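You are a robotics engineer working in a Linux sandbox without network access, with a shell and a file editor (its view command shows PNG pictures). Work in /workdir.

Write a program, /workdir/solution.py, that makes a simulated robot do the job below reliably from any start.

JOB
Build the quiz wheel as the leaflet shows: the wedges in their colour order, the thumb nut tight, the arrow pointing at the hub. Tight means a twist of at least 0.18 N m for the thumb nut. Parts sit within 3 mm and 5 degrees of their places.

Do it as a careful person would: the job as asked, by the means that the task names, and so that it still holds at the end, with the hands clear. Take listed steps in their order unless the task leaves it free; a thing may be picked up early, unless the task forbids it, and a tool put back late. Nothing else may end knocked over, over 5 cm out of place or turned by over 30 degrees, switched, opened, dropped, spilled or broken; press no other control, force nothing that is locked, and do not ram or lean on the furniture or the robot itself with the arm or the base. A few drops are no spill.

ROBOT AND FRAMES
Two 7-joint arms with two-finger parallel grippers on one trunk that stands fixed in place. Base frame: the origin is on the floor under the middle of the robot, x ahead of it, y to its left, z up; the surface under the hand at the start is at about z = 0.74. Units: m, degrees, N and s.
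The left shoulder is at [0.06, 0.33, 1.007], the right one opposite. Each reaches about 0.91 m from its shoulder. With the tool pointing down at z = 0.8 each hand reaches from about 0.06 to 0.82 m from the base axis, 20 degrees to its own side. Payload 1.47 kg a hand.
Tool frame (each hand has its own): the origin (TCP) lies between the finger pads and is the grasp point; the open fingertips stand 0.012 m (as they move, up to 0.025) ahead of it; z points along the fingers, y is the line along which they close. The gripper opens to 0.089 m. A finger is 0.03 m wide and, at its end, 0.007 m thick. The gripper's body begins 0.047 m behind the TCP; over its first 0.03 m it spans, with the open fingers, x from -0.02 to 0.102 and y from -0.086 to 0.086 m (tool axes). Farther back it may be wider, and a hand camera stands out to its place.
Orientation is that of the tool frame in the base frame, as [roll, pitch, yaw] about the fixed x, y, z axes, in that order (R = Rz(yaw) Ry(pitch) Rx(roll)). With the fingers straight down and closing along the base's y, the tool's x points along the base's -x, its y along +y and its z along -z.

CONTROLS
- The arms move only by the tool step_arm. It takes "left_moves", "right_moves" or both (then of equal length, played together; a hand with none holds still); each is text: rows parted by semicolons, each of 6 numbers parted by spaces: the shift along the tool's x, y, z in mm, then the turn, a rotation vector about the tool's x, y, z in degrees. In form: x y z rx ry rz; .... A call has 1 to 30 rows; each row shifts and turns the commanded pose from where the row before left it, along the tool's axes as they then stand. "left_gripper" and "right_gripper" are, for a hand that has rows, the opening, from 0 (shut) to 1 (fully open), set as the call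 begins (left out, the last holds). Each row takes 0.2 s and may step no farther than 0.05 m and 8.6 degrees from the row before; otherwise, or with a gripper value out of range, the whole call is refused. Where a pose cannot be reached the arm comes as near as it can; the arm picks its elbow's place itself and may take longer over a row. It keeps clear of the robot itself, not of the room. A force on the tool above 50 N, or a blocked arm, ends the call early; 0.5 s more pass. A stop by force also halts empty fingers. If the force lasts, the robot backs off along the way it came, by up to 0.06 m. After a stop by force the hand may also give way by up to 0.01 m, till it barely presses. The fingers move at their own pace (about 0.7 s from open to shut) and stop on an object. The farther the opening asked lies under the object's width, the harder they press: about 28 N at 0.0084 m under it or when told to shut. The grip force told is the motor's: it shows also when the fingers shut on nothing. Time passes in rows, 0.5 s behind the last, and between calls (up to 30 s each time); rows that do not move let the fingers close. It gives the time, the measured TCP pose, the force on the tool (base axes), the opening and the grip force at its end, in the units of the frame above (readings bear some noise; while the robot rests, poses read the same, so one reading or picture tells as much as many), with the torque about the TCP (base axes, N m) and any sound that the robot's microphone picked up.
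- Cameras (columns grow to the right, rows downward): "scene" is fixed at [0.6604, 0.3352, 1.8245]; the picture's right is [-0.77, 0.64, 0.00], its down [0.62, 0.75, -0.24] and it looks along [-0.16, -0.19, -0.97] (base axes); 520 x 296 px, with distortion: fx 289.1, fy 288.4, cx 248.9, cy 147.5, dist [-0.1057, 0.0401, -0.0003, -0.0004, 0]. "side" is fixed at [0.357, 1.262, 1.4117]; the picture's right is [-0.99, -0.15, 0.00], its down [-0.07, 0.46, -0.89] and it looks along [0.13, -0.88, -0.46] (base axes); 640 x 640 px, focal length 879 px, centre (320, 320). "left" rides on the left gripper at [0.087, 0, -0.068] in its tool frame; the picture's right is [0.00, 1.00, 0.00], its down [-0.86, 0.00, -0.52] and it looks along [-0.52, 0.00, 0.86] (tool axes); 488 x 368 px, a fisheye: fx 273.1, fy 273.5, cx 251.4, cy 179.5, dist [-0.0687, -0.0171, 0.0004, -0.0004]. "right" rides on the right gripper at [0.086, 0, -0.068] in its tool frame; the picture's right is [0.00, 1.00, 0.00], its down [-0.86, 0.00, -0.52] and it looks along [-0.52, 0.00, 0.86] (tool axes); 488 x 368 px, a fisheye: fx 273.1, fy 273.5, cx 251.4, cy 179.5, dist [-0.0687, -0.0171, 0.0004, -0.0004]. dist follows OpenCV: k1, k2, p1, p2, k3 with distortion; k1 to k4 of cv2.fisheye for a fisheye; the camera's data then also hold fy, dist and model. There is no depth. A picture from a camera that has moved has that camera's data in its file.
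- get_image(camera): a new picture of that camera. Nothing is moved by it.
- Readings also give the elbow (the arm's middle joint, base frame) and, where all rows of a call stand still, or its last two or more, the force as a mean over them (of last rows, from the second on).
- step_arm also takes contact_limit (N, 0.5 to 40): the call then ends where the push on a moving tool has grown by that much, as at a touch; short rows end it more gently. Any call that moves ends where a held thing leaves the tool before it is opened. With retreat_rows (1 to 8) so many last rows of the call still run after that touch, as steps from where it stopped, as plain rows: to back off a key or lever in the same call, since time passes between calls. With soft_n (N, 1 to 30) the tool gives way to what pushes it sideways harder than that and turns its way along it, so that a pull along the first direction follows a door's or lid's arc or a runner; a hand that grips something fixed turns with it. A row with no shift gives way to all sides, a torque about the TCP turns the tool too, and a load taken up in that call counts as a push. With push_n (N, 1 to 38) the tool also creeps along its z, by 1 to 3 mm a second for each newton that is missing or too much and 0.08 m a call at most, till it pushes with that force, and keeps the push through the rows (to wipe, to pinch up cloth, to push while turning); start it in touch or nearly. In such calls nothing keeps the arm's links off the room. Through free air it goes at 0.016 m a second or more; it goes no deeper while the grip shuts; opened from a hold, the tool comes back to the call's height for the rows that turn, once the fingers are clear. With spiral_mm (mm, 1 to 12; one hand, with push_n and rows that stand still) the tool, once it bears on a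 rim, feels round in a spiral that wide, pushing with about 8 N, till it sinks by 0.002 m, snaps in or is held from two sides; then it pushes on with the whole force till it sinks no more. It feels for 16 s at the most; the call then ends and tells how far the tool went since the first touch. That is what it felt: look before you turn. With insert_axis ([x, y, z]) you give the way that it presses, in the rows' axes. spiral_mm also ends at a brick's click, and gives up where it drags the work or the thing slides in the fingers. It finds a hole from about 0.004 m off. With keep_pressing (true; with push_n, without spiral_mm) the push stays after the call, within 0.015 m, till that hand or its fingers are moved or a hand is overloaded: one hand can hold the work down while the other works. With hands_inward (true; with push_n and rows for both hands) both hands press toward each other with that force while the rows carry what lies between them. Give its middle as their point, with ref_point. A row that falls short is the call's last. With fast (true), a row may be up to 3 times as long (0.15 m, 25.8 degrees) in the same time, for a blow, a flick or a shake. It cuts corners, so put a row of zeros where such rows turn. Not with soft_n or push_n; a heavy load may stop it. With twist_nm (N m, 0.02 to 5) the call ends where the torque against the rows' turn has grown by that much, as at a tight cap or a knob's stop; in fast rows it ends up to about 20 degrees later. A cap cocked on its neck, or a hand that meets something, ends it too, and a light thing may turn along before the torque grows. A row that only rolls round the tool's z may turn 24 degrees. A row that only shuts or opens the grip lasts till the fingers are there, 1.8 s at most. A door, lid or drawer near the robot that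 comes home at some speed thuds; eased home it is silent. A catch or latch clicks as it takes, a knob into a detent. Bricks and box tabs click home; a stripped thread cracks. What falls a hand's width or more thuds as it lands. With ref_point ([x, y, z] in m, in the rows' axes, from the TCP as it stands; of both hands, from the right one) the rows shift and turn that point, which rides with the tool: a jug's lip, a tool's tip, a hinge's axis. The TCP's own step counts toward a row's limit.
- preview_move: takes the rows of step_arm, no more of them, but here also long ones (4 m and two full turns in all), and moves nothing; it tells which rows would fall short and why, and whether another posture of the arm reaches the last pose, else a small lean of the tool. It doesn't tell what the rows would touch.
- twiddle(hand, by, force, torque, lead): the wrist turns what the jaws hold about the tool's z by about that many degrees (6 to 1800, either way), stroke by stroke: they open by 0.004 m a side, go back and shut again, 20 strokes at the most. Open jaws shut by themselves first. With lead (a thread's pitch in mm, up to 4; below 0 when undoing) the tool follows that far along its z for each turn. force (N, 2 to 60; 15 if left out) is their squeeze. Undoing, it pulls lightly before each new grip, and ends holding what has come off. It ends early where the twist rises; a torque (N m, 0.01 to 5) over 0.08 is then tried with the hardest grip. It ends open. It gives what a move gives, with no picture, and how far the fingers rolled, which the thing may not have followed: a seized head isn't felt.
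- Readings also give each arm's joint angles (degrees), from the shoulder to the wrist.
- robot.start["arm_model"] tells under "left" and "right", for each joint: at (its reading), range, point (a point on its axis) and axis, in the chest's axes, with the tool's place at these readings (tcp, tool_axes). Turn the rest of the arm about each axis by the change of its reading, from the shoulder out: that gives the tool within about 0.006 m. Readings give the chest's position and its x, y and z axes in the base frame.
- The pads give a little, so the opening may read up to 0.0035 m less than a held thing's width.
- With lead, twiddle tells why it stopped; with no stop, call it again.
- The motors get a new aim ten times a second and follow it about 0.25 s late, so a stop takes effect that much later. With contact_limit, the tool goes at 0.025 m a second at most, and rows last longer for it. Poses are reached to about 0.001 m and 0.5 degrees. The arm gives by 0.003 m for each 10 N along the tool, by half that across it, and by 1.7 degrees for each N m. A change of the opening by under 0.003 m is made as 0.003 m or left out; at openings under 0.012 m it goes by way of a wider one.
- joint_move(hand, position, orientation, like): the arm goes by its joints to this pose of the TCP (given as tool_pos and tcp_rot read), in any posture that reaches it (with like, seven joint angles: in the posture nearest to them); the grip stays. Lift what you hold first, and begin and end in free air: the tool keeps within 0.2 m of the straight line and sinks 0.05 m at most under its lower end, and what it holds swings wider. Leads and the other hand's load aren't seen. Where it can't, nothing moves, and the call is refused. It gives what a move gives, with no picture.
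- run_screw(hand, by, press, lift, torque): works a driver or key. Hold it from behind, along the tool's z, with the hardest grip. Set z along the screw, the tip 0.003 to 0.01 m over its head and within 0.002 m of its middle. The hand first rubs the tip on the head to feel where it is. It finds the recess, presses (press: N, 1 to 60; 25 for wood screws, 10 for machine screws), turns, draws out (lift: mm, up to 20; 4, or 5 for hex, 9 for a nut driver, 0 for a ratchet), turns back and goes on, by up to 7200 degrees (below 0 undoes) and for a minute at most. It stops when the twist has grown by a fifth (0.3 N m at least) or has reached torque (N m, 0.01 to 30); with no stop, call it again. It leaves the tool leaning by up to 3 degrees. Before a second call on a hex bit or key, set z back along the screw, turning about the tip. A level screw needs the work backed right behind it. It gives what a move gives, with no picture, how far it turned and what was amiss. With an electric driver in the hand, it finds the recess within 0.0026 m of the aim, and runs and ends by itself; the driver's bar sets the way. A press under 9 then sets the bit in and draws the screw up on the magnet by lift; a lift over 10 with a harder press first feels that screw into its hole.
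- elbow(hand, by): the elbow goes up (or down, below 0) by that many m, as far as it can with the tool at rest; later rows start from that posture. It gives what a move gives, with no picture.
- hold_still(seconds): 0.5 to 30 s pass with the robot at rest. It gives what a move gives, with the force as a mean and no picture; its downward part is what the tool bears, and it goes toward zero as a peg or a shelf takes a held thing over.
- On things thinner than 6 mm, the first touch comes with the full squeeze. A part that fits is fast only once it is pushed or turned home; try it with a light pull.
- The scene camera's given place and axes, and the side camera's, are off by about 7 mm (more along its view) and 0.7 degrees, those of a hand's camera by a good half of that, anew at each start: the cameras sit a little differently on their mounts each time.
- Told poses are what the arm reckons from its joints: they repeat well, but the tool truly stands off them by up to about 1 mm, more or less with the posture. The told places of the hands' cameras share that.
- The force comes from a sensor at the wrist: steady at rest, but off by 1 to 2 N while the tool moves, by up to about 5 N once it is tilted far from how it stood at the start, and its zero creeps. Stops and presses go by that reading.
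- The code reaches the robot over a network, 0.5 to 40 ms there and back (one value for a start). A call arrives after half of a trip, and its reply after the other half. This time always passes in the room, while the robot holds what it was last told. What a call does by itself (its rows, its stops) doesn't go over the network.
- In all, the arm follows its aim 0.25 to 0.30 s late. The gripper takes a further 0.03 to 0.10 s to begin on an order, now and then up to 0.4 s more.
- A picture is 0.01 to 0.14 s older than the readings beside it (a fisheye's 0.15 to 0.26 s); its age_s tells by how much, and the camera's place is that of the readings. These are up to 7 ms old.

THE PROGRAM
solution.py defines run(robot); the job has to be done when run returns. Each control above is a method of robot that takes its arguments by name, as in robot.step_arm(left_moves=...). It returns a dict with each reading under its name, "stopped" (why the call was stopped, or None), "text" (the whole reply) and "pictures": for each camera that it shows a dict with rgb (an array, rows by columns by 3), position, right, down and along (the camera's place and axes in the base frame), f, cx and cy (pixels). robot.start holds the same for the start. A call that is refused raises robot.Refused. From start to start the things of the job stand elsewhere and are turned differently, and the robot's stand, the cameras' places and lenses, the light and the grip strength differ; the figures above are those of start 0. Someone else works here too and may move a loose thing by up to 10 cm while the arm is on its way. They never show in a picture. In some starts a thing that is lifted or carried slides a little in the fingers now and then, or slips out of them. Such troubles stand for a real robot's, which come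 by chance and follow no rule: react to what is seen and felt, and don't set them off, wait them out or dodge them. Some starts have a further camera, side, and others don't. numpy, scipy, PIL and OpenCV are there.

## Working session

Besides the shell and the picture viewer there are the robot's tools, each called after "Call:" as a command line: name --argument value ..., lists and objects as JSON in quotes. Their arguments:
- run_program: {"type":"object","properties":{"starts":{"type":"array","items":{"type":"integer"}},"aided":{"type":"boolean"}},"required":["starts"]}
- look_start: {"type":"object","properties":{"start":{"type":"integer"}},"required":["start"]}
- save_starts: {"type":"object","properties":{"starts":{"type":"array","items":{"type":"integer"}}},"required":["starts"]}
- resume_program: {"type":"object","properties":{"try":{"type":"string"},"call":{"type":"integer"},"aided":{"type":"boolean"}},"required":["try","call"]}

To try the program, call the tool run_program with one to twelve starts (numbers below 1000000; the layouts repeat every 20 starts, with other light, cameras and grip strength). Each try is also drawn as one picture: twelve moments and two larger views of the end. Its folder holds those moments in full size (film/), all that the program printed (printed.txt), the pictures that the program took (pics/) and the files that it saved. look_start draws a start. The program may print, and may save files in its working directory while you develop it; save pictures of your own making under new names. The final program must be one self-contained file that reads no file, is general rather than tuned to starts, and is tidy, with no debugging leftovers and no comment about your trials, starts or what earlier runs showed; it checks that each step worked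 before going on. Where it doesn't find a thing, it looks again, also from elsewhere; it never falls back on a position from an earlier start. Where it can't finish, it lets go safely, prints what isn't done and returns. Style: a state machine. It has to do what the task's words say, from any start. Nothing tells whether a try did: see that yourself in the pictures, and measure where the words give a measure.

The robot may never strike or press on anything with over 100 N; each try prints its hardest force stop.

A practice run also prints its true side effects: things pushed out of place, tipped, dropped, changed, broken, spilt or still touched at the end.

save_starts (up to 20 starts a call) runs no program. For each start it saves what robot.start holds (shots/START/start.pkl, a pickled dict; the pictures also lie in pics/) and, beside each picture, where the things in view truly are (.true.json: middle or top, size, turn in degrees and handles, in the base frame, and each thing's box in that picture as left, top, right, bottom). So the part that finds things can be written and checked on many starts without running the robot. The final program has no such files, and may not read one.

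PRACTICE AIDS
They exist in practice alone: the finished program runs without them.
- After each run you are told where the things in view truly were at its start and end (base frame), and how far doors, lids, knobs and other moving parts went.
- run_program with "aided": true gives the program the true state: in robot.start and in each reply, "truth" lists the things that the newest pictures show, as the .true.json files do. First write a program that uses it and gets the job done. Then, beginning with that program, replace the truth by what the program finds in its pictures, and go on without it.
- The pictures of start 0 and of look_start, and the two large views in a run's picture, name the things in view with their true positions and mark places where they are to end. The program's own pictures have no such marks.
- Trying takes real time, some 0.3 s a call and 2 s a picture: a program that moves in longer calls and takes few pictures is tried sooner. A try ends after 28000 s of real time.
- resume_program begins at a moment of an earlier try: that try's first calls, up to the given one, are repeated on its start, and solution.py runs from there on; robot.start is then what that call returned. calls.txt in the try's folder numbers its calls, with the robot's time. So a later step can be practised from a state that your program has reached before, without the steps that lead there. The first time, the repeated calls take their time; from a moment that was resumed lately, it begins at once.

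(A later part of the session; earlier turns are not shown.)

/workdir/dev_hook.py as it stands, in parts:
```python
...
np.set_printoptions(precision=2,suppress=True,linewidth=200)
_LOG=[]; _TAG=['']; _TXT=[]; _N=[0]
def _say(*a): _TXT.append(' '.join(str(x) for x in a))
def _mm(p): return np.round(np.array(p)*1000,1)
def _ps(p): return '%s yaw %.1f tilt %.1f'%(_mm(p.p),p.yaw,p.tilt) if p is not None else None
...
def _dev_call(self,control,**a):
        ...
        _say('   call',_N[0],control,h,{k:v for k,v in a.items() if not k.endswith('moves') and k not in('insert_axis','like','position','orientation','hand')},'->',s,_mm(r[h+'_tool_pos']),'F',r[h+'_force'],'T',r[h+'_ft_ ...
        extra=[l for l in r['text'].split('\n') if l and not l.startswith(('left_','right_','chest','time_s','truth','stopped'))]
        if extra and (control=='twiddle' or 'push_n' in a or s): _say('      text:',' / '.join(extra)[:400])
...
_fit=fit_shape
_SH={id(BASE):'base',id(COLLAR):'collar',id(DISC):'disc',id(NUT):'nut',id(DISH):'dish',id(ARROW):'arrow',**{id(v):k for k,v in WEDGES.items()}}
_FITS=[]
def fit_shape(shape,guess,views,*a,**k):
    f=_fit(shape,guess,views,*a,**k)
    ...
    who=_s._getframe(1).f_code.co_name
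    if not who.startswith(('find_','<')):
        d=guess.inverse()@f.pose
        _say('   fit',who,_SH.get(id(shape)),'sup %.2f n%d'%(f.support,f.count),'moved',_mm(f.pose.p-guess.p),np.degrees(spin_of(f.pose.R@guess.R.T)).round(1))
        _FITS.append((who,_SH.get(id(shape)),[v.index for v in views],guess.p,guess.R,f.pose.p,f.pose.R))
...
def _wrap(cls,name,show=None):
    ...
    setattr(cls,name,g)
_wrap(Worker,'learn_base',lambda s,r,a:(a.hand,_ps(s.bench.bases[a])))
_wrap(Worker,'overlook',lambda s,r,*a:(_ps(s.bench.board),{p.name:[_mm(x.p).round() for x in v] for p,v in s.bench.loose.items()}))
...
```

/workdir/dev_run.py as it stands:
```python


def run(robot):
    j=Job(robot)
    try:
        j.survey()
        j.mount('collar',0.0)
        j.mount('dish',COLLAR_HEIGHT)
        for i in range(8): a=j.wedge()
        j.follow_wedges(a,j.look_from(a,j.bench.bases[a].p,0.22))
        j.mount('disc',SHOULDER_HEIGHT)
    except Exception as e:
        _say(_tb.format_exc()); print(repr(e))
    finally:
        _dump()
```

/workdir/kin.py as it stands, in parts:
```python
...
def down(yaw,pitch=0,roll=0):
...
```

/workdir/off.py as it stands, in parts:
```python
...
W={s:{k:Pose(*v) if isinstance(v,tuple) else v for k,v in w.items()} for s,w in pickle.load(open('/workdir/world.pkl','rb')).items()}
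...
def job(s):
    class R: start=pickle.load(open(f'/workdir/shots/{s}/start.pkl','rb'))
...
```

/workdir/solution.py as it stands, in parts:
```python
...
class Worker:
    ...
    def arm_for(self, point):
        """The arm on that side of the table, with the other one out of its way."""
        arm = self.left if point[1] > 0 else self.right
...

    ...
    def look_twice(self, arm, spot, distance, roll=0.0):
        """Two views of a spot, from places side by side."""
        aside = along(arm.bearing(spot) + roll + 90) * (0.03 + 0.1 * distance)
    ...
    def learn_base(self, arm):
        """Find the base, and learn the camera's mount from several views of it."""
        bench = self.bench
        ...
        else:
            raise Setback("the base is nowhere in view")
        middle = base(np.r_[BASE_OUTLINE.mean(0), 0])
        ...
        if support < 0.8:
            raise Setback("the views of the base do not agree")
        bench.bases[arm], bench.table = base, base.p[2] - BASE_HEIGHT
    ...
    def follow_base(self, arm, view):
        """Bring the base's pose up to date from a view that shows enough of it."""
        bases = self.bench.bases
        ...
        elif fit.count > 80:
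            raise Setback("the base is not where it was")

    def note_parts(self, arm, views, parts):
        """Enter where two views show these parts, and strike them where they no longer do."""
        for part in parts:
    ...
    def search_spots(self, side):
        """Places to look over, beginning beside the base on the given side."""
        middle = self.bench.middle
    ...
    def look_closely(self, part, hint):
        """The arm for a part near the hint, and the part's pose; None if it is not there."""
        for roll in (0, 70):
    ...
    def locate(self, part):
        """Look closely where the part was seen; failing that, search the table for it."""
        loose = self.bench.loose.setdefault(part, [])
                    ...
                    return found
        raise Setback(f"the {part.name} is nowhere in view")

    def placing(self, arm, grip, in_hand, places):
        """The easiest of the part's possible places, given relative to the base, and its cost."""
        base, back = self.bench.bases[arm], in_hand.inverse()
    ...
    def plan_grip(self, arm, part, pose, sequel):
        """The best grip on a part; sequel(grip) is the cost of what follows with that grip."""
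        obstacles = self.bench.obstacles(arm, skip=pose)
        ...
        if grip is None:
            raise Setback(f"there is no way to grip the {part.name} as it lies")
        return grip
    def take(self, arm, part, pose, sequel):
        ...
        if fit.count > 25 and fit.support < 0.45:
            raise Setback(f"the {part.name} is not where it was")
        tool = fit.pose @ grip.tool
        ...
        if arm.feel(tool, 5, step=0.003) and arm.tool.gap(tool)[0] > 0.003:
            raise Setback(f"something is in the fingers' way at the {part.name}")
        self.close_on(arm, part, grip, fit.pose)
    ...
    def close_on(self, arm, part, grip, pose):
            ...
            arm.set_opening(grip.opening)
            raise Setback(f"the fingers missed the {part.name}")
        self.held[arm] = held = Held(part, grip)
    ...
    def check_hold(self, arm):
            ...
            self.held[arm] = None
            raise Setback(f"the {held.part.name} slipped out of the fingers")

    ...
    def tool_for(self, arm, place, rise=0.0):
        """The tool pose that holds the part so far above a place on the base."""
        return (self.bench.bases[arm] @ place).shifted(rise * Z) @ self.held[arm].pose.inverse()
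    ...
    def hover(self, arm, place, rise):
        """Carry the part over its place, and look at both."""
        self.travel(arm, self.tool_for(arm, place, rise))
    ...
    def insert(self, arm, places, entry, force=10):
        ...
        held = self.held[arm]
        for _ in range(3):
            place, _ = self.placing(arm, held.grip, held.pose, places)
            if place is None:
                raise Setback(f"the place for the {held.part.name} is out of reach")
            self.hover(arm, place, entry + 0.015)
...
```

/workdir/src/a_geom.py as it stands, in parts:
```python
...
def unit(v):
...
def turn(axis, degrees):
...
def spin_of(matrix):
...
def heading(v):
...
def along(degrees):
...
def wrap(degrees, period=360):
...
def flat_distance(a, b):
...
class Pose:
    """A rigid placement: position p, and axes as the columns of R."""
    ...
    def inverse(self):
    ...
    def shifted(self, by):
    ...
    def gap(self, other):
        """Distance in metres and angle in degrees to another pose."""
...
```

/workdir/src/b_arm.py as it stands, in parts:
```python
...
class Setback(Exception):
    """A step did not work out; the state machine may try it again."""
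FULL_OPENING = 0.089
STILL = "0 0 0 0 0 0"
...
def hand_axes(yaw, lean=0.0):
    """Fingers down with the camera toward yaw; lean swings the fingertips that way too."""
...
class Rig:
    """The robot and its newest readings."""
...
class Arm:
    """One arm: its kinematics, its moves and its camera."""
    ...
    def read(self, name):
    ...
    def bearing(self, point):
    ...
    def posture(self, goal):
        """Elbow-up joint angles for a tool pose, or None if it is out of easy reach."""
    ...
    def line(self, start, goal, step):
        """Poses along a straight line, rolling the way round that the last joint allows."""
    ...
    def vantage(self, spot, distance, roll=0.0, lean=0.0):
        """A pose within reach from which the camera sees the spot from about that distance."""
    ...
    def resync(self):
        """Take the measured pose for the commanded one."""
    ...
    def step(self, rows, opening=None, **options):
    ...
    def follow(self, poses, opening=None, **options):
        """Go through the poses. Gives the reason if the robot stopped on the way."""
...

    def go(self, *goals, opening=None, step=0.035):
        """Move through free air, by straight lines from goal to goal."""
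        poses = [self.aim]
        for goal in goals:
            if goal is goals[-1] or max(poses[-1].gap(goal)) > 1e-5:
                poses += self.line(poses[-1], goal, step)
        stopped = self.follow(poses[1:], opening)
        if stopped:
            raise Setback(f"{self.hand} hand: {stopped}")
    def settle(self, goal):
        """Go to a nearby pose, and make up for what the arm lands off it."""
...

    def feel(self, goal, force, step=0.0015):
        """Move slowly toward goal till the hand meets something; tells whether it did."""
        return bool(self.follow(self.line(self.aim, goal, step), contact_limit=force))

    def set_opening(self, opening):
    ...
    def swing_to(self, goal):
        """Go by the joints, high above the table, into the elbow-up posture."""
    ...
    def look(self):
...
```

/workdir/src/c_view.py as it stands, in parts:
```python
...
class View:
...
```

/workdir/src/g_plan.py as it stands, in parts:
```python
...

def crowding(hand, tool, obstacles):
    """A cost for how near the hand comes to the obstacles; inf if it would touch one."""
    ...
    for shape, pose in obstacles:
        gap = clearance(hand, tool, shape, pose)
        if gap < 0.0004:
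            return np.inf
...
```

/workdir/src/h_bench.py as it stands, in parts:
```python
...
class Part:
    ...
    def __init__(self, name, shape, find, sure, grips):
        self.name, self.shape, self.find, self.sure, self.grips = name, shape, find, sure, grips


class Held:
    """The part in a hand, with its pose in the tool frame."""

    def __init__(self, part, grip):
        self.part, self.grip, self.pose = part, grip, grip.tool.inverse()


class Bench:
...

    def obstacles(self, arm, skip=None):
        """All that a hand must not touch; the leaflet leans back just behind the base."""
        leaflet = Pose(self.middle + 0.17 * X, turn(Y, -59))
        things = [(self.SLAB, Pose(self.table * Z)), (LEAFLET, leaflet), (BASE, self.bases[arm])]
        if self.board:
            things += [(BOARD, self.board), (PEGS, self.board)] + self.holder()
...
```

View /workdir/v/a.png

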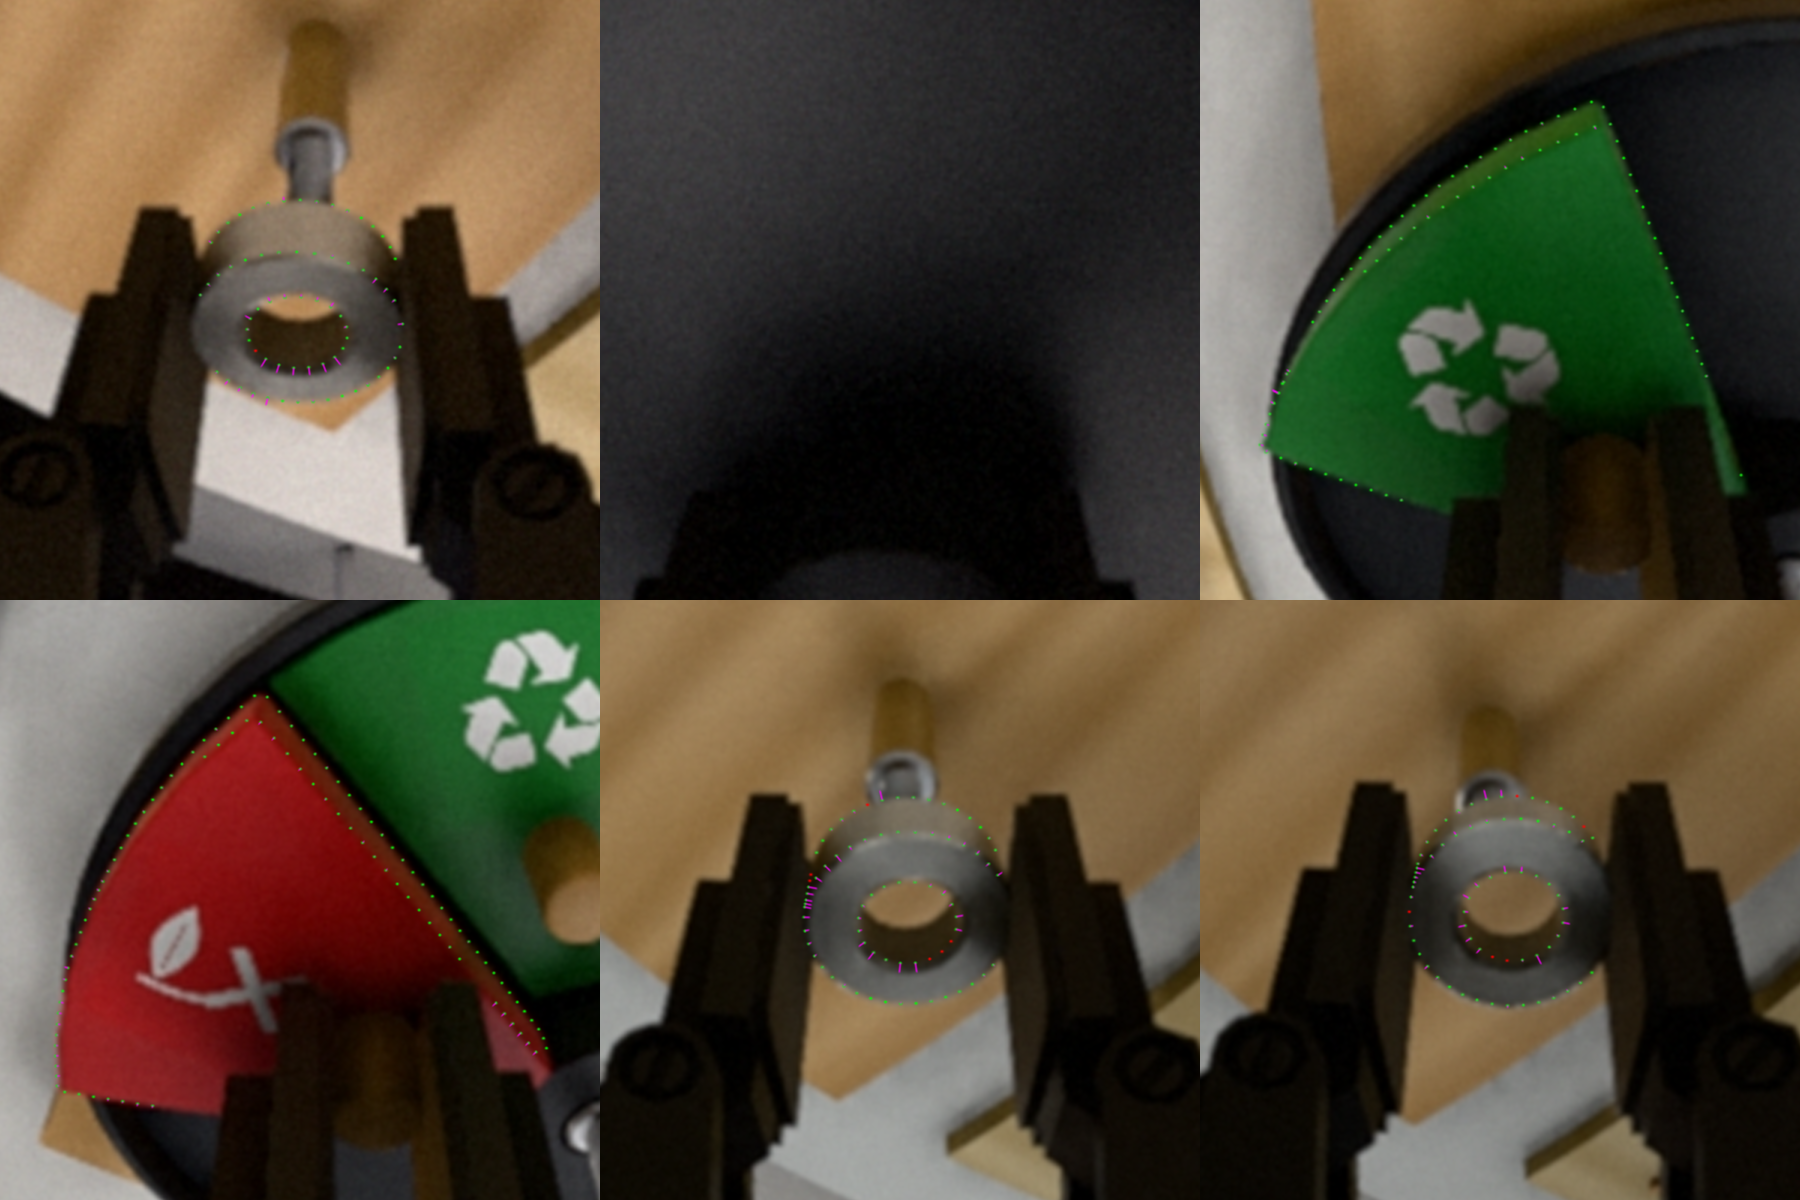

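```bash
cd /workdir && cat > src/i_skills.py <<'EOF'


# ---------------------------------------------------------------- looking

NEAR, FAR = 0.19, 0.36      # camera distances for a close look and for an overview
HEADROOM = 0.10             # above the table, a hand and its load are clear of everything


class Observer:
    """Moves the hands about over the table and keeps the picture of it up to date."""

    def __init__(self, robot):
        self.rig = Rig(robot)
        self.left, self.right = Arm(self.rig, "left"), Arm(self.rig, "right")
        self.bench = Bench()
        self.parts = catalogue(self.bench)
        self.held = {self.left: None, self.right: None}

    def other(self, arm):
        return self.right if arm is self.left else self.left

    def check_hold(self, arm):
        held = self.held[arm]
        if held and arm.width < held.grip.width - 0.006:
            self.held[arm] = None
            raise Setback(f"the {held.part.name} slipped out of the fingers")

    def raised(self, arm, pose):
        """The pose lifted, if need be, till hand and load are clear of all on the table."""
        points, held = hand_shape(0.012, 0.06).corners(Pose()), self.held[arm]
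        if held:
            points = np.vstack([points, held.part.shape.corners(held.pose)])
        return pose.shifted(Z * max(0, self.bench.table + HEADROOM - pose(points)[:, 2].min()))

    def travel(self, arm, goal, opening=None):
        """Rise, go across and come down to goal; an opening is set once the hand is up."""
        clear = self.raised(arm, arm.aim)
        if clear.p[2] > arm.aim.p[2] + 0.002:
            arm.go(clear)
            self.check_hold(arm)
        try:
            arm.go(self.raised(arm, goal), goal, opening=opening)
        finally:
            self.check_hold(arm)

    @staticmethod
    def rest_pose(arm):
        place = np.array([0.35, 0.44 * arm.side, 1.0])
        return Pose(place, hand_axes(arm.bearing(place)))

    def rest(self, arm):
        if arm.aim.gap(self.rest_pose(arm))[0] > 0.02:
            self.travel(arm, self.rest_pose(arm))

    def arm_for(self, point):
        """The arm on that side of the table, with the other one out of its way."""
        arm = self.left if point[1] > 0 else self.right
        self.rest(self.other(arm))
        return arm

    def look_from(self, arm, spot, distance, roll=0.0, lean=20.0):
        self.travel(arm, arm.vantage(spot, distance, roll, lean),
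                    None if self.held[arm] else FULL_OPENING)
        return arm.look()

    def look_twice(self, arm, spot, distance, roll=0.0):
        """Two views of a spot, from places side by side."""
        aside = along(arm.bearing(spot) + roll + 90) * (0.03 + 0.1 * distance)
        return [self.look_from(arm, spot + side * aside, distance, roll) for side in (-1, 1)]

    def learn_base(self, arm):
        """Find the base, and learn the camera's mount from several views of it."""
        bench = self.bench
        for x, y in ((0.48, 0.0), (0.40, 0.15), (0.40, -0.15), (0.60, 0.15), (0.60, -0.15)):
            view = self.look_from(arm, np.array([x, y, bench.table]), FAR)
            balance_colours(view)
            base = find_base(view, bench.table)
            if base:
                break
        else:
            raise Setback("the base is nowhere in view")
        middle = base(np.r_[BASE_OUTLINE.mean(0), 0])
        views = [view] + [self.look_from(arm, middle, 0.26, roll * arm.side, lean)
                          for roll, lean in ((-110, -5), (0, 0), (60, 40), (110, 0))]
        base, support = calibrate(arm.camera, views, BASE, base)
        if support < 0.8:
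            raise Setback("the views of the base do not agree")
        bench.bases[arm], bench.table = base, base.p[2] - BASE_HEIGHT

    def load_of(self, arm):
        held = self.held[arm]
        return [(held.part.shape, arm.tool @ held.pose)] if held else []

    def follow_base(self, arm, view):
        """Bring the base's pose up to date from a view that shows enough of it."""
        bases = self.bench.bases
        fit = fit_shape(BASE, bases[arm], [view], level(0.005, 0.0001, 3),
                        others=self.bench.assembly(arm) + self.load_of(arm))
        if fit.count > 50 and fit.support > 0.6:
            move = fit.pose @ bases[arm].inverse()
            self.bench.bases = {each: move @ pose for each, pose in bases.items()}
        elif fit.count > 80:
            raise Setback("the base is not where it was")

    def look_at_base(self, arm):
        view = self.look_from(arm, self.bench.bases[arm].p, 0.24)
        self.follow_base(arm, view)
        return view

    def fit_built(self, arm, view, part, place, spread):
        """Fit a part near its place on the base, minding what else hides it."""
        base = self.bench.bases[arm]
        others = [(other.shape, base @ where) for other, where in self.bench.built
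                  if where is not place and other.shape not in (COLLAR, DISH)]
        fit = fit_shape(part.shape.in_full(), base @ place, [view], spread, (5, 3, 2, 2),
                        others + self.load_of(arm))
        return Fit(base.inverse() @ fit.pose, fit.support, fit.count)

    def follow_wheel(self, arm, view):
        """Bring the dish and its wedges up to date; it may have turned or tipped with them."""
        built, seen = self.bench.built, {}
        for i, (part, place) in enumerate(built):
            if part.shape is DISH or part.is_wedge:
                spread = [0.002, 0.002, 0.0005, 1, 1, 3] if part.is_wedge else [0.001, 0.001, 0.0002, 1, 1, 0.01]
                fit = self.fit_built(arm, view, part, place, spread)
                if fit.count > 25 and fit.support > 0.6:
                    seen[i] = fit.pose
        turned = [wrap(heading(place.p) - heading(built[i][1].p))
                  for i, place in seen.items() if built[i][0].is_wedge]
        spun = Pose(R=turn(Z, np.median(turned) if turned else 0))
        for i, (part, place) in enumerate(built):
            built[i] = (part, seen.get(i, spun @ place if part.is_wedge else place))

    def note_parts(self, arm, views, parts):
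        """Enter where two views show these parts, and strike them where they no longer do."""
        for part in parts:
            found = [fit.pose for fit in part.find(views)
                     if not self.bench.is_built(arm, part, fit.pose)]
            unseen = [pose for pose in self.bench.loose.get(part, [])
                      if not all(view.sees(pose.p[None], 40)[0] for view in views)
                      and all(flat_distance(pose.p, new.p) > 0.03 for new in found)]
            self.bench.loose[part] = found + unseen

    def overlook(self, spot, parts):
        arm = self.arm_for(spot)
        views = self.look_twice(arm, spot, FAR)
        if arm is self.right:
            self.bench.board = find_board(views, self.bench.table) or self.bench.board
        self.note_parts(arm, views, parts)

    def search_spots(self, side):
        """Places to look over, beginning beside the base on the given side."""
        middle = self.bench.middle
        offsets = [(0, 0.28), (-0.12, 0.12), (-0.12, 0.44), (0.08, 0.44), (0.08, 0.1), (0, -0.2)]
        return [np.array([max(middle[0] + dx, 0.37), middle[1] + side * dy, middle[2]])
                for dx, dy in offsets]

    def look_closely(self, part, hint):
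        """The arm for a part near the hint, and the part's pose; None if it is not there."""
        for roll in (0, 70):
            arm = self.arm_for(hint.p)
            spot = part.shape.corners(hint).mean(0)
            views = self.look_twice(arm, spot, NEAR + 0.07 * (part.shape is DISH), roll * arm.side)
            fits = [fit for fit in part.find(views) if not self.bench.is_built(arm, part, fit.pose)]
            if not fits:
                continue
            fit = min(fits, key=lambda fit: flat_distance(fit.pose.p, hint.p) - 0.2 * fit.support)
            if fit.support > part.sure and flat_distance(fit.pose.p, hint.p) < 0.04:
                return arm, fit.pose
            hint = fit.pose
        return None

    def locate(self, part):
        """Look closely where the part was seen; failing that, search the table for it."""
        loose = self.bench.loose.setdefault(part, [])
        for spot in [None] + self.search_spots(1 if part.is_wedge else -1):
            if spot is not None:
                self.overlook(spot, [part])
                loose = self.bench.loose[part]
            while loose:
                found = self.look_closely(part, loose.pop(0))
                if found:
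                    for poses in self.bench.loose.values():
                        poses[:] = [pose for pose in poses if flat_distance(pose.p, found[1].p) > 0.02]
                    loose.insert(0, found[1])
                    return found
        raise Setback(f"the {part.name} is nowhere in view")


# ---------------------------------------------------------------- taking and putting

class Worker(Observer):
    """Takes parts, passes them from hand to hand and puts them in place."""

    def placing(self, arm, grip, in_hand, places):
        """The easiest of the part's possible places, given relative to the base, and its cost."""
        base, back = self.bench.bases[arm], in_hand.inverse()

        def further(place):
            tool = base @ place @ back
            reach = all(arm.posture(pose) is not None for pose in (tool, tool.shifted(0.06 * Z)))
            return crowding(grip.hand, tool, self.bench.fixtures()) if reach else np.inf

        return cheapest([(strain(arm, base @ place @ back), place) for place in places], further, 0)

    def passing(self, giver, grip, in_hand, seconds):
        """Where to hold a part up, and which of the (cost, grip) pairs the other hand then
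        uses. The hands meet in a V."""
        taker, giving = self.other(giver), in_hand.inverse()
        spot = np.array([0.42, 0.1 * giver.side, self.bench.table + 0.18])
        options = []
        for cost, second in seconds:
            cost += crowding(second.hand, second.tool, [(grip.hand, giving)], margin=0.004)
            across, up = unit(np.array([[1, -1], [-1, -1]]) @ [giving.R[:, 2], second.tool.R[:, 2]])
            for yaw, tilt in itertools.product(range(-45, 46, 15), (-15, 0, 15)):
                axes = turn(Z, 90 * taker.side + yaw) @ turn(Y, tilt) @ [across, np.cross(up, across), up]
                pose = Pose(spot - axes @ second.tool.p, axes)
                options.append((cost + (yaw / 45) ** 2 + strain(giver, pose @ giving)
                                + strain(taker, pose @ second.tool), (pose, second)))

        def further(option):
            ends = ((giver, option[0] @ giving), (taker, option[0] @ option[1].tool))
            reach = all(arm.posture(tool @ Pose(-back * Z)) is not None
                        for arm, tool in ends for back in (0, 0.08))
            return 0 if reach else np.inf

        return cheapest(options, further, 0)

    def plan_grip(self, arm, part, pose, sequel):
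        """The best grip on a part; sequel(grip) is the cost of what follows with that grip."""
        obstacles = self.bench.obstacles(arm, skip=pose)

        def further(grip):
            tool = pose @ grip.tool
            cost = crowding(grip.hand, tool, obstacles)
            if cost == np.inf or any(arm.posture(tool.shifted(rise * Z)) is None for rise in (0, 0.1)):
                return np.inf
            return cost + sequel(grip)

        grip, _ = cheapest([(grip.cost + strain(arm, pose @ grip.tool), grip) for grip in part.grips
                            if (pose.R @ grip.tool.R)[2, 2] < -0.5], further)
        if grip is None:
            raise Setback(f"there is no way to grip the {part.name} as it lies")
        return grip

    def take(self, arm, part, pose, grip, others):
        """Grip a part, after a last look at it from just behind the grip."""
        self.travel(arm, pose @ grip.tool @ Pose(-0.035 * Z), grip.opening)
        fit = fit_shape(part.shape, pose, [arm.look()], [0.002, 0.002, 0.0005, 1, 1, 3], (5, 3, 2, 2),
                        others)
        if fit.count > 25 and fit.support < 0.45:
            raise Setback(f"the {part.name} is not where it was")
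        tool = fit.pose @ grip.tool
        if arm.feel(tool, 5, step=0.004) and arm.tool.gap(tool)[0] > 0.003:
            raise Setback(f"something is in the fingers' way at the {part.name}")
        arm.set_opening(0)
        if not -0.0045 < arm.width - grip.width < 0.003:
            arm.set_opening(grip.opening)
            raise Setback(f"the fingers missed the {part.name}")
        self.held[arm] = held = Held(part, grip, pose)
        off = (arm.tool.inverse() @ fit.pose).p - held.pose.p
        held.pose = held.pose.shifted(off * [1, 0, 1])

    def fetch(self, part, sequel):
        """The arm that holds the part, after finding and taking it if none does."""
        for arm, held in self.held.items():
            if held and held.part is part:
                self.rest(self.other(arm))
                return arm
        arm, pose = self.locate(part)
        grip = self.plan_grip(arm, part, pose, functools.partial(sequel, arm))
        self.take(arm, part, pose, grip, self.bench.holder())
        self.bench.loose[part].remove(pose)
        return arm

    def fetch_for(self, part, places):
        return self.fetch(part, lambda arm, grip: self.placing(arm, grip, grip.tool.inverse(), places)[1])

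    def pass_over(self, giver, seconds):
        """Hand the held part to the other hand, which takes it by one of the given grips."""
        taker, held = self.other(giver), self.held[giver]
        plan, _ = self.passing(giver, held.grip, held.pose, seconds)
        if plan is None:
            raise Setback(f"the {held.part.name} cannot be passed as it is held")
        pose, grip = plan
        self.travel(giver, pose @ held.pose.inverse())
        self.measure_held(giver, giver.look())
        pose = giver.tool @ held.pose
        self.travel(taker, pose @ grip.tool @ Pose(-0.08 * Z), grip.opening)
        hand = [(hand_shape(held.grip.width, held.grip.width), giver.tool)]
        pose = fit_shape(held.part.shape, pose, [taker.look()], [0.003] * 3 + [1] * 3, others=hand).pose
        self.take(taker, held.part, pose, grip, hand)
        self.held[taker].origin = held.origin
        self.let_go(giver, 0.08)
        self.rest(giver)
        return taker

    def measure_held(self, arm, view):
        """See how the part really sits in the fingers; it may have slid or swung in them."""
        self.check_hold(arm)
        held, tool = self.held[arm], view.tool
        shape = held.part.shape.in_full()
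        best = fit_shape(shape, tool @ held.pose, [view], [0.001, 0.0005, 0.002, 1, 3, 3],
                         (4, 3, 2, 2), axes=tool.R)
        if best.support < 0.8:
            pads = Pose(0.015 * Z)
            fits = [fit_shape(shape, tool @ pads @ Pose([dx, 0, dz], turn(Y, swing)) @ pads.inverse()
                              @ held.pose, [view], [0.003, 0.0005, 0.003, 1, 8, 8], axes=tool.R)
                    for dx, dz, swing in itertools.product((-0.004, 0, 0.004), (0, 0.005), (-10, 0, 10))]
            moved = max(fits, key=lambda fit: fit.support)
            best = moved if moved.support > best.support + 0.1 else best
        if best.support > 0.5:
            held.pose = tool.inverse() @ best.pose

    def tool_for(self, arm, place, rise=0.0):
        """The tool pose that holds the part so far above a place on the base."""
        return (self.bench.bases[arm] @ place).shifted(rise * Z) @ self.held[arm].pose.inverse()

    def held_place(self, arm):
        return self.bench.bases[arm].inverse() @ arm.tool @ self.held[arm].pose

    def hover(self, arm, place, rise):
        """Carry the part over its place, and look at both."""
        self.travel(arm, self.tool_for(arm, place, rise))
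        view = arm.look()
        self.measure_held(arm, view)
        self.follow_base(arm, view)
        return view

    def aim_at(self, arm, places, height):
        """Bring the held part to just above that height, over the easiest of its places."""
        held = self.held[arm]
        place, _ = self.placing(arm, held.grip, held.pose, places)
        if place is None:
            raise Setback(f"the place for the {held.part.name} is out of reach")
        self.hover(arm, place, height - place.p[2] + 0.015)
        arm.settle(self.tool_for(arm, place, height - place.p[2] + 0.004))
        return place

    def press_down(self, arm, force, **options):
        arm.step([STILL] * 2, push_n=force, insert_axis=(arm.aim.R.T @ -Z).tolist(), **options)
        arm.resync()
        self.check_hold(arm)

    def insert(self, arm, places, top, rim):
        """Lower the held part from above top to its place. If it is caught at the height of
        a rim, feel round for the hole."""
        place = self.aim_at(arm, places, top)
        for _ in range(3):
            arm.feel(self.tool_for(arm, place, -0.003) if _ == 0 else
                     arm.aim.shifted((place.p[2] - 0.003 - self.held_place(arm).p[2]) * Z), 5, step=0.002)
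            self.check_hold(arm)
            if self.held_place(arm).p[2] < rim - 0.006:
                return place
            self.press_down(arm, 10, spiral_mm=5)
        raise Setback(f"the {self.held[arm].part.name} does not go into its place")

    def let_go(self, arm, back=0.02):
        arm.set_opening(self.held[arm].grip.opening)
        self.held[arm] = None
        arm.go(arm.aim @ Pose(-back * Z))

    def feel_top(self, arm, top, opening, force):
        """Press with the fingertips where a part's top should be; gives how much higher it is."""
        base = self.bench.bases[arm]
        tips = base(top)
        lean = 15 * (flat_distance(tips, arm.shoulder) > 0.68)
        tool = Pose(tips, hand_axes(arm.bearing(tips), lean)) @ Pose(-finger_tip(opening) * Z)
        self.travel(arm, tool.shifted(0.035 * Z), opening)
        arm.feel(tool.shifted(-0.006 * Z), 4, step=0.003)
        if arm.tool.p[2] > tool.p[2] - 0.004:
            self.press_down(arm, force)
        return arm.tool.p[2] - tool.p[2]

    def set_down(self, arm):
        """Lay the held part down gently, where it was taken from or on the arm's own side."""
        held = self.held[arm]
        tool = held.origin @ held.pose.inverse()
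        if tool.R[2, 2] > -0.5 or arm.posture(tool) is None:
            spot = self.search_spots(arm.side)[0]
            tool = self.raised(arm, Pose(spot, hand_axes(arm.bearing(spot)))).shifted(-0.08 * Z)
        self.travel(arm, tool.shifted(0.03 * Z))
        arm.feel(tool.shifted(-0.03 * Z), 4, step=0.003)
        self.bench.loose[held.part].insert(0, arm.tool @ held.pose)
        self.let_go(arm)
EOF
cat > src/j_job.py <<'EOF'


# ---------------------------------------------------------------- the job

class State(enum.Enum):
    SURVEY = "find the base and the parts"
    COLLAR = "put the collar on the axle"
    DISH = "put the dish on the axle"
    WEDGES = "lay the wedges in their colour order"
    DISC = "put the hub disc on"
    NUT = "start the thumb nut on its thread"
    TIGHTEN = "tighten the thumb nut"
    ARROW = "stand the arrow in its socket"
    CHECK = "check the finished wheel"
    DONE = "done"


TRIES = 6                       # for each step
THREAD_PITCH = 1.25             # mm
TIGHT = 0.28                    # N m
NUT_SEAT = SHOULDER_HEIGHT + DISC_HEIGHT
ARROW_PLACE = Pose([SOCKET_DISTANCE, 0, -SOCKET_DEPTH], turn(Z, 180))


def on_axle(height):
    """The places of a round part on the axle, at every turn."""
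    return [Pose(height * Z, turn(Z, yaw)) for yaw in range(0, 360, 20)]


class Job(Worker):
    """The leaflet's steps. Each does its work, checks it and gives the next state."""

    def survey(self):
        for arm in (self.left, self.right):
            arm.swing_to(self.rest_pose(arm))
        for arm in (self.left, self.right):
            self.rest(self.other(arm))
            self.learn_base(arm)
            self.overlook(self.search_spots(arm.side)[0],
                          [part for part in self.parts.values() if part.is_wedge == (arm is self.left)])
        return State.COLLAR

    def mount(self, name, seat, height, rim):
        """Slide a part down the axle, then press on it and feel that it is at its height."""
        part = self.parts[name]
        arm = self.fetch_for(part, on_axle(seat))
        self.insert(arm, on_axle(seat), STUD_HEIGHT, rim)
        self.let_go(arm)
        self.bench.built.append((part, Pose(seat * Z)))
        self.look_at_base(arm)
        if abs(self.feel_top(arm, (seat + height) * Z, 0.019, 8)) > 0.003:
            self.bench.built.pop()
            raise Setback(f"the {name} is not seated")

    def collar(self):
        self.mount("collar", 0, COLLAR_HEIGHT, SHOULDER_HEIGHT)
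        return State.DISH

    def dish(self):
        self.mount("dish", COLLAR_HEIGHT, HUB_HEIGHT, SHOULDER_HEIGHT)
        return State.WEDGES

    def laid(self):
        """The wedges' places in the dish's frame, and that frame."""
        dish = next(place for part, place in self.bench.built if part.shape is DISH)
        return [dish.inverse() @ place for part, place in self.bench.built if part.is_wedge], dish

    def next_slot(self):
        """The next wedge's place: the free arc is shared among those that are still to come."""
        places, dish = self.laid()
        angles = [heading(place(0.02 * X)) for place in places]
        angle = 45
        if angles:
            angle = angles[-1] + ((angles[0] - angles[-1] - 1) % 360 + 1) / (9 - len(angles))
        return dish @ Pose(R=turn(Z, angle)) @ Pose([KNOB_RADIUS, 0, DISH_FLOOR])

    def wedges(self):
        """Lay one wedge: nose first over the rim, in toward the hub, then level and down."""
        part = self.parts[f"{WEDGE_ORDER[len(self.laid()[0])]} wedge"]
        arm = self.fetch_for(part, [self.next_slot()])
        self.follow_wheel(arm, self.hover(arm, self.next_slot(), 0.02))
        slot = self.next_slot()
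        path = [self.tool_for(arm, slot @ Pose([out, 0, up], turn(Y, -dip))) for out, up, dip in
                ((0.004, 0.016, 5), (0.004, 0.0075, 5), (0, 0.0075, 5), (-0.0002, 0.002, 0), (0, -0.003, 0))]
        arm.settle(path[0])
        off = arm.aim.p - path[0].p
        arm.feel(*[pose.shifted(off) for pose in path[1:]], force=4, step=0.0012)
        self.check_hold(arm)
        place = self.held_place(arm)
        if (slot.inverse() @ place).p[2] > 0.0025:
            raise Setback(f"the {part.name} does not go into the dish")
        self.let_go(arm, 0.035)
        fit = self.fit_built(arm, arm.look(), part, place, [0.001, 0.001, 0.002, 4, 4, 3])
        seated = slot.inverse() @ fit.pose
        if fit.support < 0.6 or seated.p[2] > 0.0025 or seated.tilt > 3.5:
            self.bench.loose[part].insert(0, self.bench.bases[arm] @ fit.pose)
            raise Setback(f"the {part.name} does not lie flat in the dish")
        self.bench.built.append((part, fit.pose))
        return State.WEDGES if len(self.laid()[0]) < len(WEDGE_ORDER) else State.DISC

    def disc(self):
        self.mount("disc", SHOULDER_HEIGHT, DISC_HEIGHT, STUD_HEIGHT)
        return State.NUT

    def roll_nut(self, arm, degrees, **options):
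        """Turn the hand about the axle; clockwise from above tightens."""
        count = int(np.ceil(abs(degrees) / 8))
        axis = arm.tool.inverse()(self.bench.bases[arm](STUD_HEIGHT * Z))
        stopped = arm.step([f"0 0 0 0 0 {degrees / count:.3f}"] * count,
                           ref_point=(axis * [1, 1, 0]).tolist(), **options)
        arm.resync()
        return stopped

    def nut(self):
        part = self.parts["nut"]
        arm = self.fetch_for(part, on_axle(STUD_HEIGHT))
        place = self.aim_at(arm, on_axle(STUD_HEIGHT), STUD_HEIGHT)
        arm.feel(self.tool_for(arm, place, -0.006), force=3, step=0.001)
        self.roll_nut(arm, -90, push_n=3)
        self.roll_nut(arm, 210, push_n=3)
        self.check_hold(arm)
        self.bench.built.append((part, self.held_place(arm)))
        self.let_go(arm)
        return State.TIGHTEN

    def tighten(self):
        return State.ARROW

    def arrow(self):
        part = self.parts["arrow"]
        costs = {arm: [(grip.cost + self.placing(arm, grip, grip.tool.inverse(), [ARROW_PLACE])[1], grip)
                       for grip in part.grips if grip.kind == "head"] for arm in self.held}
        best = {arm: sorted(pairs, key=lambda pair: pair[0])[:5] for arm, pairs in costs.items()}

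        def sequel(arm, grip):
            if grip.kind == "head":
                return self.placing(arm, grip, grip.tool.inverse(), [ARROW_PLACE])[1]
            return self.passing(arm, grip, grip.tool.inverse(), best[self.other(arm)])[1]

        arm = self.fetch(part, sequel)
        if self.held[arm].grip.kind == "post":
            arm = self.pass_over(arm, best[self.other(arm)])
        self.insert(arm, [ARROW_PLACE], 0, 0)
        self.press_down(arm, 15)
        self.let_go(arm)
        self.bench.built.append((part, ARROW_PLACE))
        self.look_at_base(arm)
        self.feel_top(arm, ARROW_PLACE(ARROW_HEIGHT * Z), 0, 25)
        return State.CHECK

    def check(self):
        for arm in self.held:
            self.rest(arm)
        return State.DONE

    def recover(self, setbacks):
        """Get the hands up and clear. A part that keeps failing is laid down for a new grip."""
        for arm in self.held:
            arm.resync()
            arm.go(self.raised(arm, arm.aim))
        for arm, held in self.held.items():
            if held and setbacks % 3 == 0:
                self.set_down(arm)

    def work(self, state=State.SURVEY):
        setbacks = 0
        while state is not State.DONE and setbacks < TRIES:
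            try:
                if setbacks:
                    self.recover(setbacks)
                state, setbacks = getattr(self, state.name.lower())(), 0
            except Setback as setback:
                setbacks += 1
                print(f"Setback while trying to {state.value}: {setback}.")
EOF
python3 - <<'EOF'
import re
s=open('src/b_arm.py').read()
s=s.replace('''    def go(self, *goals, opening=None, step=0.035):
        """Move through free air, by straight lines from goal to goal."""
        poses = [self.aim]
        for goal in goals:
            if goal is goals[-1] or max(poses[-1].gap(goal)) > 1e-5:
                poses += self.line(poses[-1], goal, step)
        stopped = self.follow(poses[1:], opening)
''','''    def route(self, goals, step):
        """Poses along straight lines from goal to goal."""
        poses = [self.aim]
        for goal in goals:
            if goal is goals[-1] or max(poses[-1].gap(goal)) > 1e-5:
                poses += self.line(poses[-1], goal, step)
        return poses[1:]

    def go(self, *goals, opening=None, step=0.035):
        """Move through free air."""
        stopped = self.follow(self.route(goals, step), opening)
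''')
s=s.replace('''    def feel(self, goal, force, step=0.0015):
        """Move slowly toward goal till the hand meets something; tells whether it did."""
        return bool(self.follow(self.line(self.aim, goal, step), contact_limit=force))''','''    def feel(self, *goals, force=4, step=0.002):
        """Move slowly till the hand meets something; tells whether it did."""
        return bool(self.follow(self.route(goals, step), contact_limit=force))''')
open('src/b_arm.py','w').write(s)
s=open('src/i_skills.py').read()
s=s.replace("arm.feel(tool, 5, step=0.004)","arm.feel(tool, force=5, step=0.004)").replace("* Z), 4, step=0.003)","* Z), step=0.003)")
s=s.replace("""        for _ in range(3):
            arm.feel(self.tool_for(arm, place, -0.003) if _ == 0 else
                     arm.aim.shifted((place.p[2] - 0.003 - self.held_place(arm).p[2]) * Z), 5, step=0.002)
""","""        for _ in range(3):
            arm.feel(arm.aim.shifted((place.p[2] - 0.003 - self.held_place(arm).p[2]) * Z), force=5)
""")
open('src/i_skills.py','w').write(s)
s=open('src/g_plan.py').read()
s=s.replace("def crowding(hand, tool, obstacles):","def crowding(hand, tool, obstacles, margin=0.0):").replace("gap = clearance(hand, tool, shape, pose)\n","gap = clearance(hand, tool, shape, pose) - margin\n")
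open('src/g_plan.py','w').write(s)
s=open('src/h_bench.py').read()
s=s.replace("""self.sure, self.grips = name, shape, find, sure, grips
""","""self.sure, self.grips = name, shape, find, sure, grips
        self.is_wedge = shape in WEDGES.values()
""")
s=s.replace('''    """The part in a hand, with its pose in the tool frame."""

    def __init__(self, part, grip):
        self.part, self.grip, self.pose = part, grip, grip.tool.inverse()
''','''    """The part in a hand, with its pose in the tool frame and the pose it was taken from."""

    def __init__(self, part, grip, origin):
        self.part, self.grip, self.pose, self.origin = part, grip, grip.tool.inverse(), origin
''')
s=s.replace('''    def obstacles(self, arm, skip=None):
        """All that a hand must not touch; the leaflet leans back just behind the base."""
        leaflet = Pose(self.middle + 0.17 * X, turn(Y, -59))
        things = [(self.SLAB, Pose(self.table * Z)), (LEAFLET, leaflet), (BASE, self.bases[arm])]
''','''    def fixtures(self):
        """The table, and the leaflet that leans back just behind the base."""
        return [(self.SLAB, Pose(self.table * Z)), (LEAFLET, Pose(self.middle + 0.17 * X, turn(Y, -59)))]

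    def obstacles(self, arm, skip=None):
        things = self.fixtures() + [(BASE, self.bases[arm])]
''')
open('src/h_bench.py','w').write(s)

s=open('dev_hook.py').read()
s=s[:s.index("_wrap(Worker,'learn_base'")]
s=s.replace("_SH={id(BASE)","_SH0={id(BASE)").replace("_FITS=[]","_FITS=[]\n_SH={id(s.prisms):_SH0[id(s)] for s in (BASE,COLLAR,DISC,NUT,DISH,ARROW,*WEDGES.values())}").replace("_SH.get(id(shape))","_SH.get(id(shape.prisms))")
s=s.replace("        _say('   fit',who","        if who=='fit_built': who=_s._getframe(2).f_code.co_name\n        if who!='follow_wheel' or _VERB or f.count>25 and (f.support<0.6 or np.linalg.norm(d.p)>0.0015): _say('   fit',who")
s=s.replace("_LOG=[];","_VERB=0; _LOG=[];")
s=s.replace("'->',s,","'->',s.replace('the force on the tool changed by as much as was asked','touch').split('; the commanded')[0].replace('stopped in ','').replace(' hand)',')'),")
s=s.replace("('left_','right_','chest'","('left_','right_','left joints','right joints','chest'")
s=s.replace("if not who.startswith(('find_','<')):","if not who.startswith(('find_','<')) and not (who=='measure_held' and len(a)<2):")
s+='''_wrap(Observer,'learn_base',lambda s,r,a:(a.hand,_ps(s.bench.bases[a])))
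_wrap(Observer,'overlook',lambda s,r,spot,parts:(_mm(spot).round(),_ps(s.bench.board),{p.name:[_mm(x.p).round() for x in s.bench.loose[p]] for p in parts}))
_wrap(Observer,'look_closely',lambda s,r,p,*a:(p.name,r and _ps(r[1])))
_wrap(Worker,'plan_grip',lambda s,g,a,p,pose,q:(g.kind,'cost %.1f lean %.0f roll %.0f open %.0f'%(g.cost,180-(pose@g.tool).tilt,a.roll(pose@g.tool),g.opening*1000)))
_wrap(Worker,'take',lambda s,r,a,p,pose,g,*x:(p.name,a.width,_mm(s.held[a].pose.p-g.tool.inverse().p)))
def _hp(s,r,a,v):
    h=s.held[a]; n=h.grip.tool.inverse(); _FITS.append(('held',_SH[id(h.part.shape.prisms)],[v.index],(v.tool@n).p,(v.tool@n).R,(v.tool@h.pose).p,(v.tool@h.pose).R))
    return _mm(h.pose.p-n.p),np.degrees(spin_of(h.pose.R@n.R.T)).round(1),a.width
_wrap(Worker,'measure_held',_hp)
_wrap(Worker,'feel_top',lambda s,r,*a:_mm(r))
_lg=Worker.let_go
def _let_go(self,arm,*a):
    _say('  let_go',self.held[arm].part.name,_ps(self.held_place(arm)),'F',arm.read('force'),'call',_N[0]); _lg(self,arm,*a)
Worker.let_go=_let_go
_SNAP={}
def _pp(p): return None if p is None else (p.p.tolist(),p.R.tolist())
def _snap(j,state):
    b=j.bench
    _SNAP[_N[0]]=dict(state=state,table=float(b.table),board=_pp(b.board),bases={a.hand:_pp(p) for a,p in b.bases.items()},loose={k.name:[_pp(p) for p in v] for k,v in b.loose.items()},built=[(k.name,_pp(p)) for k,p in b.built],
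      arms={a.hand:(a.camera.error.tolist(),a.camera.gain.tolist(),_pp(a.aim),h and (h.part.name,h.part.grips.index(h.grip),_pp(h.pose),_pp(h.origin))) for a,h in j.held.items()},start={k:v for k,v in _START[0].items() if k in('arm_model','chest position','chest axes')},n=_N[0])
_START=[None]
def _restore(robot,s):
    for k,v in s['start'].items(): robot.start[k]=v
    _START[0]=robot.start; j=Job(robot); b=j.bench; P=lambda q:q and Pose(*q); _N[0]=s['n']
    b.table=s['table']; b.board=P(s['board']); b.bases={getattr(j,h):P(p) for h,p in s['bases'].items()}
    b.loose={j.parts[k]:[P(p) for p in v] for k,v in s['loose'].items()}; b.built=[(j.parts[k],P(p)) for k,p in s['built']]
    for h,(e,g,aim,held) in s['arms'].items():
        a=getattr(j,h); a.camera.error=np.array(e); a.camera.gain=np.array(g); a.aim=P(aim); a.samples=3
        if held:
            p=j.parts[held[0]]; j.held[a]=Held(p,p.grips[held[1]],P(held[3])); j.held[a].pose=P(held[2])
    return j
def _state(name):
    f=getattr(Job,name.lower())
    def g(self):
        _snap(self,name); _say('STATE',name,'call',_N[0],'t',self.rig.reading['time_s'])
        try: return f(self)
        except Setback as e: _say('SETBACK',name,e); raise
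    setattr(Job,name.lower(),g)
for _s in State:
    if _s is not State.DONE: _state(_s.name)
def _dump():
    _pk.dump(_LOG,open('log.pkl','wb')); _pk.dump(_FITS,open('fits.pkl','wb')); _pk.dump(_SNAP,open('snap.pkl','wb')); open('trace.txt','w').write('\\n'.join(_TXT)+'\\n')
'''
open('dev_hook.py','w').write(s)
open('dev_run.py','w').write('''

def run(robot):
    _START[0]=robot.start
    try:
        Job(robot).work()
    except Exception as e:
        _say(_tb.format_exc()); print(repr(e))
    finally:
        _dump()
''')
EOF
cat > t14.py <<'EOF'
exec(open('off.py').read())
for s in W:
    j=job(s); part=j.parts['arrow']; pose=W[s]['arrow pointer']; j.bench.loose={part:[pose]}; t=time.time()
    costs = {arm: [(grip.cost + j.placing(arm, grip, grip.tool.inverse(), [ARROW_PLACE])[1], grip) for grip in part.grips if grip.kind == "head"] for arm in j.held}
    best = {arm: sorted(pairs, key=lambda pair: pair[0])[:5] for arm, pairs in costs.items()}
    def sequel(grip,arm=j.right):
        if grip.kind == "head": return j.placing(arm, grip, grip.tool.inverse(), [ARROW_PLACE])[1]
        return j.passing(arm, grip, grip.tool.inverse(), best[j.other(arm)])[1]
    try: g=j.plan_grip(j.right,part,pose,sequel)
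    except Setback as e: print(s,e,[round(c,1) for c,_ in best[j.left]]); continue
    T=pose@g.tool
    print(s,'tilt %.0f'%pose.tilt,g.kind,'cost %.1f seq %.1f lean %.0f roll %.0f open %.0f'%(g.cost,sequel(g),180-T.tilt,j.right.roll(T),(g.opening-g.width)*1000),'cam.z %.2f appr'%g.tool.R[2,0],g.tool.R[:,2],'z %.0f'%(g.tool([0,0,finger_tip(g.width)])[2]*1000),'%.1fs'%(time.time()-t),end=' ')
    if g.kind=='post':
        (p,g2),c=j.passing(j.right,g,g.tool.inverse(),best[j.left])
        print('| clear %.0f'%(1000*clearance(g.hand,g.tool,g2.hand,g2.tool)),g2.tool.R[:,0],j.right.posture(p@g.tool).round()[4:],j.left.posture(p@g2.tool).round()[4:],end='')
    print()
EOF
./build.sh dev_hook.py dev_run.py && python3 t14.py
```

```text
1739 solution.py
0 tilt 100 post cost 3.5 seq 5.7 lean 10 roll 21 open 7 cam.z -1.00 appr [0.34 0.94 0.  ] z 30 3.8s | clear 9 [-1.  0.  0.] [35. 84. 39.] [-70. -17.   6.]
1 tilt 96 post cost 2.8 seq 5.6 lean 6 roll 39 open 14 cam.z -1.00 appr [0.34 0.94 0.  ] z 30 2.4s | clear 7 [-0.98  0.   -0.17] [41. 74. 54.] [  80.   -0. -154.]
2 tilt 59 post cost 1.4 seq 8.9 lean 16 roll -12 open 14 cam.z 0.97 appr [ 0.97  0.   -0.26] z 29 3.3s | clear 5 [-0.87  0.    0.5 ] [  67.   58. -133.] [  84.   36. -118.]
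3 tilt 2 head cost 0.0 seq 0.0 lean 2 roll -75 open 14 cam.z 0.00 appr [ 0.  0. -1.] z 56 2.1s 
4 tilt 28 head cost 0.0 seq 0.0 lean 28 roll -132 open 14 cam.z 0.00 appr [ 0.  0. -1.] z 56 2.9s 
5 tilt 83 post cost 1.4 seq 4.2 lean 14 roll 2 open 14 cam.z -0.97 appr [ 0.17  0.95 -0.26] z 20 5.1s | clear 7 [-1.  0.  0.] [38. 68. 48.] [  41.    4. -126.]
7 tilt 1 head cost 0.0 seq 0.0 lean 1 roll -78 open 14 cam.z 0.00 appr [ 0.  0. -1.] z 56 2.8s 
8 tilt 72 post cost 1.0 seq 4.1 lean 21 roll 46 open 14 cam.z -0.97 appr [ 0.    0.97 -0.26] z 20 7.4s | clear 9 [-1.  0.  0.] [38. 68. 48.] [  41.    4. -137.]
10 there is no way to grip the arrow as it lies [np.float64(0.0), np.float64(0.2), np.float64(0.2), np.float64(0.7), np.float64(0.7)]
11 tilt 1 head cost 0.0 seq 0.0 lean 1 roll -81 open 14 cam.z 0.00 appr [ 0.  0. -1.] z 56 3.8s 
12 tilt 96 post cost 2.8 seq 5.6 lean 6 roll 24 open 14 cam.z -1.00 appr [0.34 0.94 0.  ] z 30 2.5s | clear 7 [-0.98  0.   -0.17] [41. 74. 54.] [  81.   -0. -155.]
15 tilt 89 post cost 2.5 seq 5.6 lean 10 roll -79 open 14 cam.z -1.00 appr [0.34 0.94 0.  ] z 21 4.7s | clear 15 [-1.  0.  0.] [34. 84. 39.] [-70. -17.   6.]
16 there is no way to grip the arrow as it lies [np.float64(0.0), np.float64(0.2), np.float64(0.2), np.float64(0.7), np.float64(0.7)]
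17 tilt 97 post cost 2.4 seq 5.1 lean 13 roll 36 open 7 cam.z -1.00 appr [0.17 0.98 0.  ] z 12 1.9s | clear 24 [1. 0. 0.] [50. 65. 47.] [81. 17.  0.]
```

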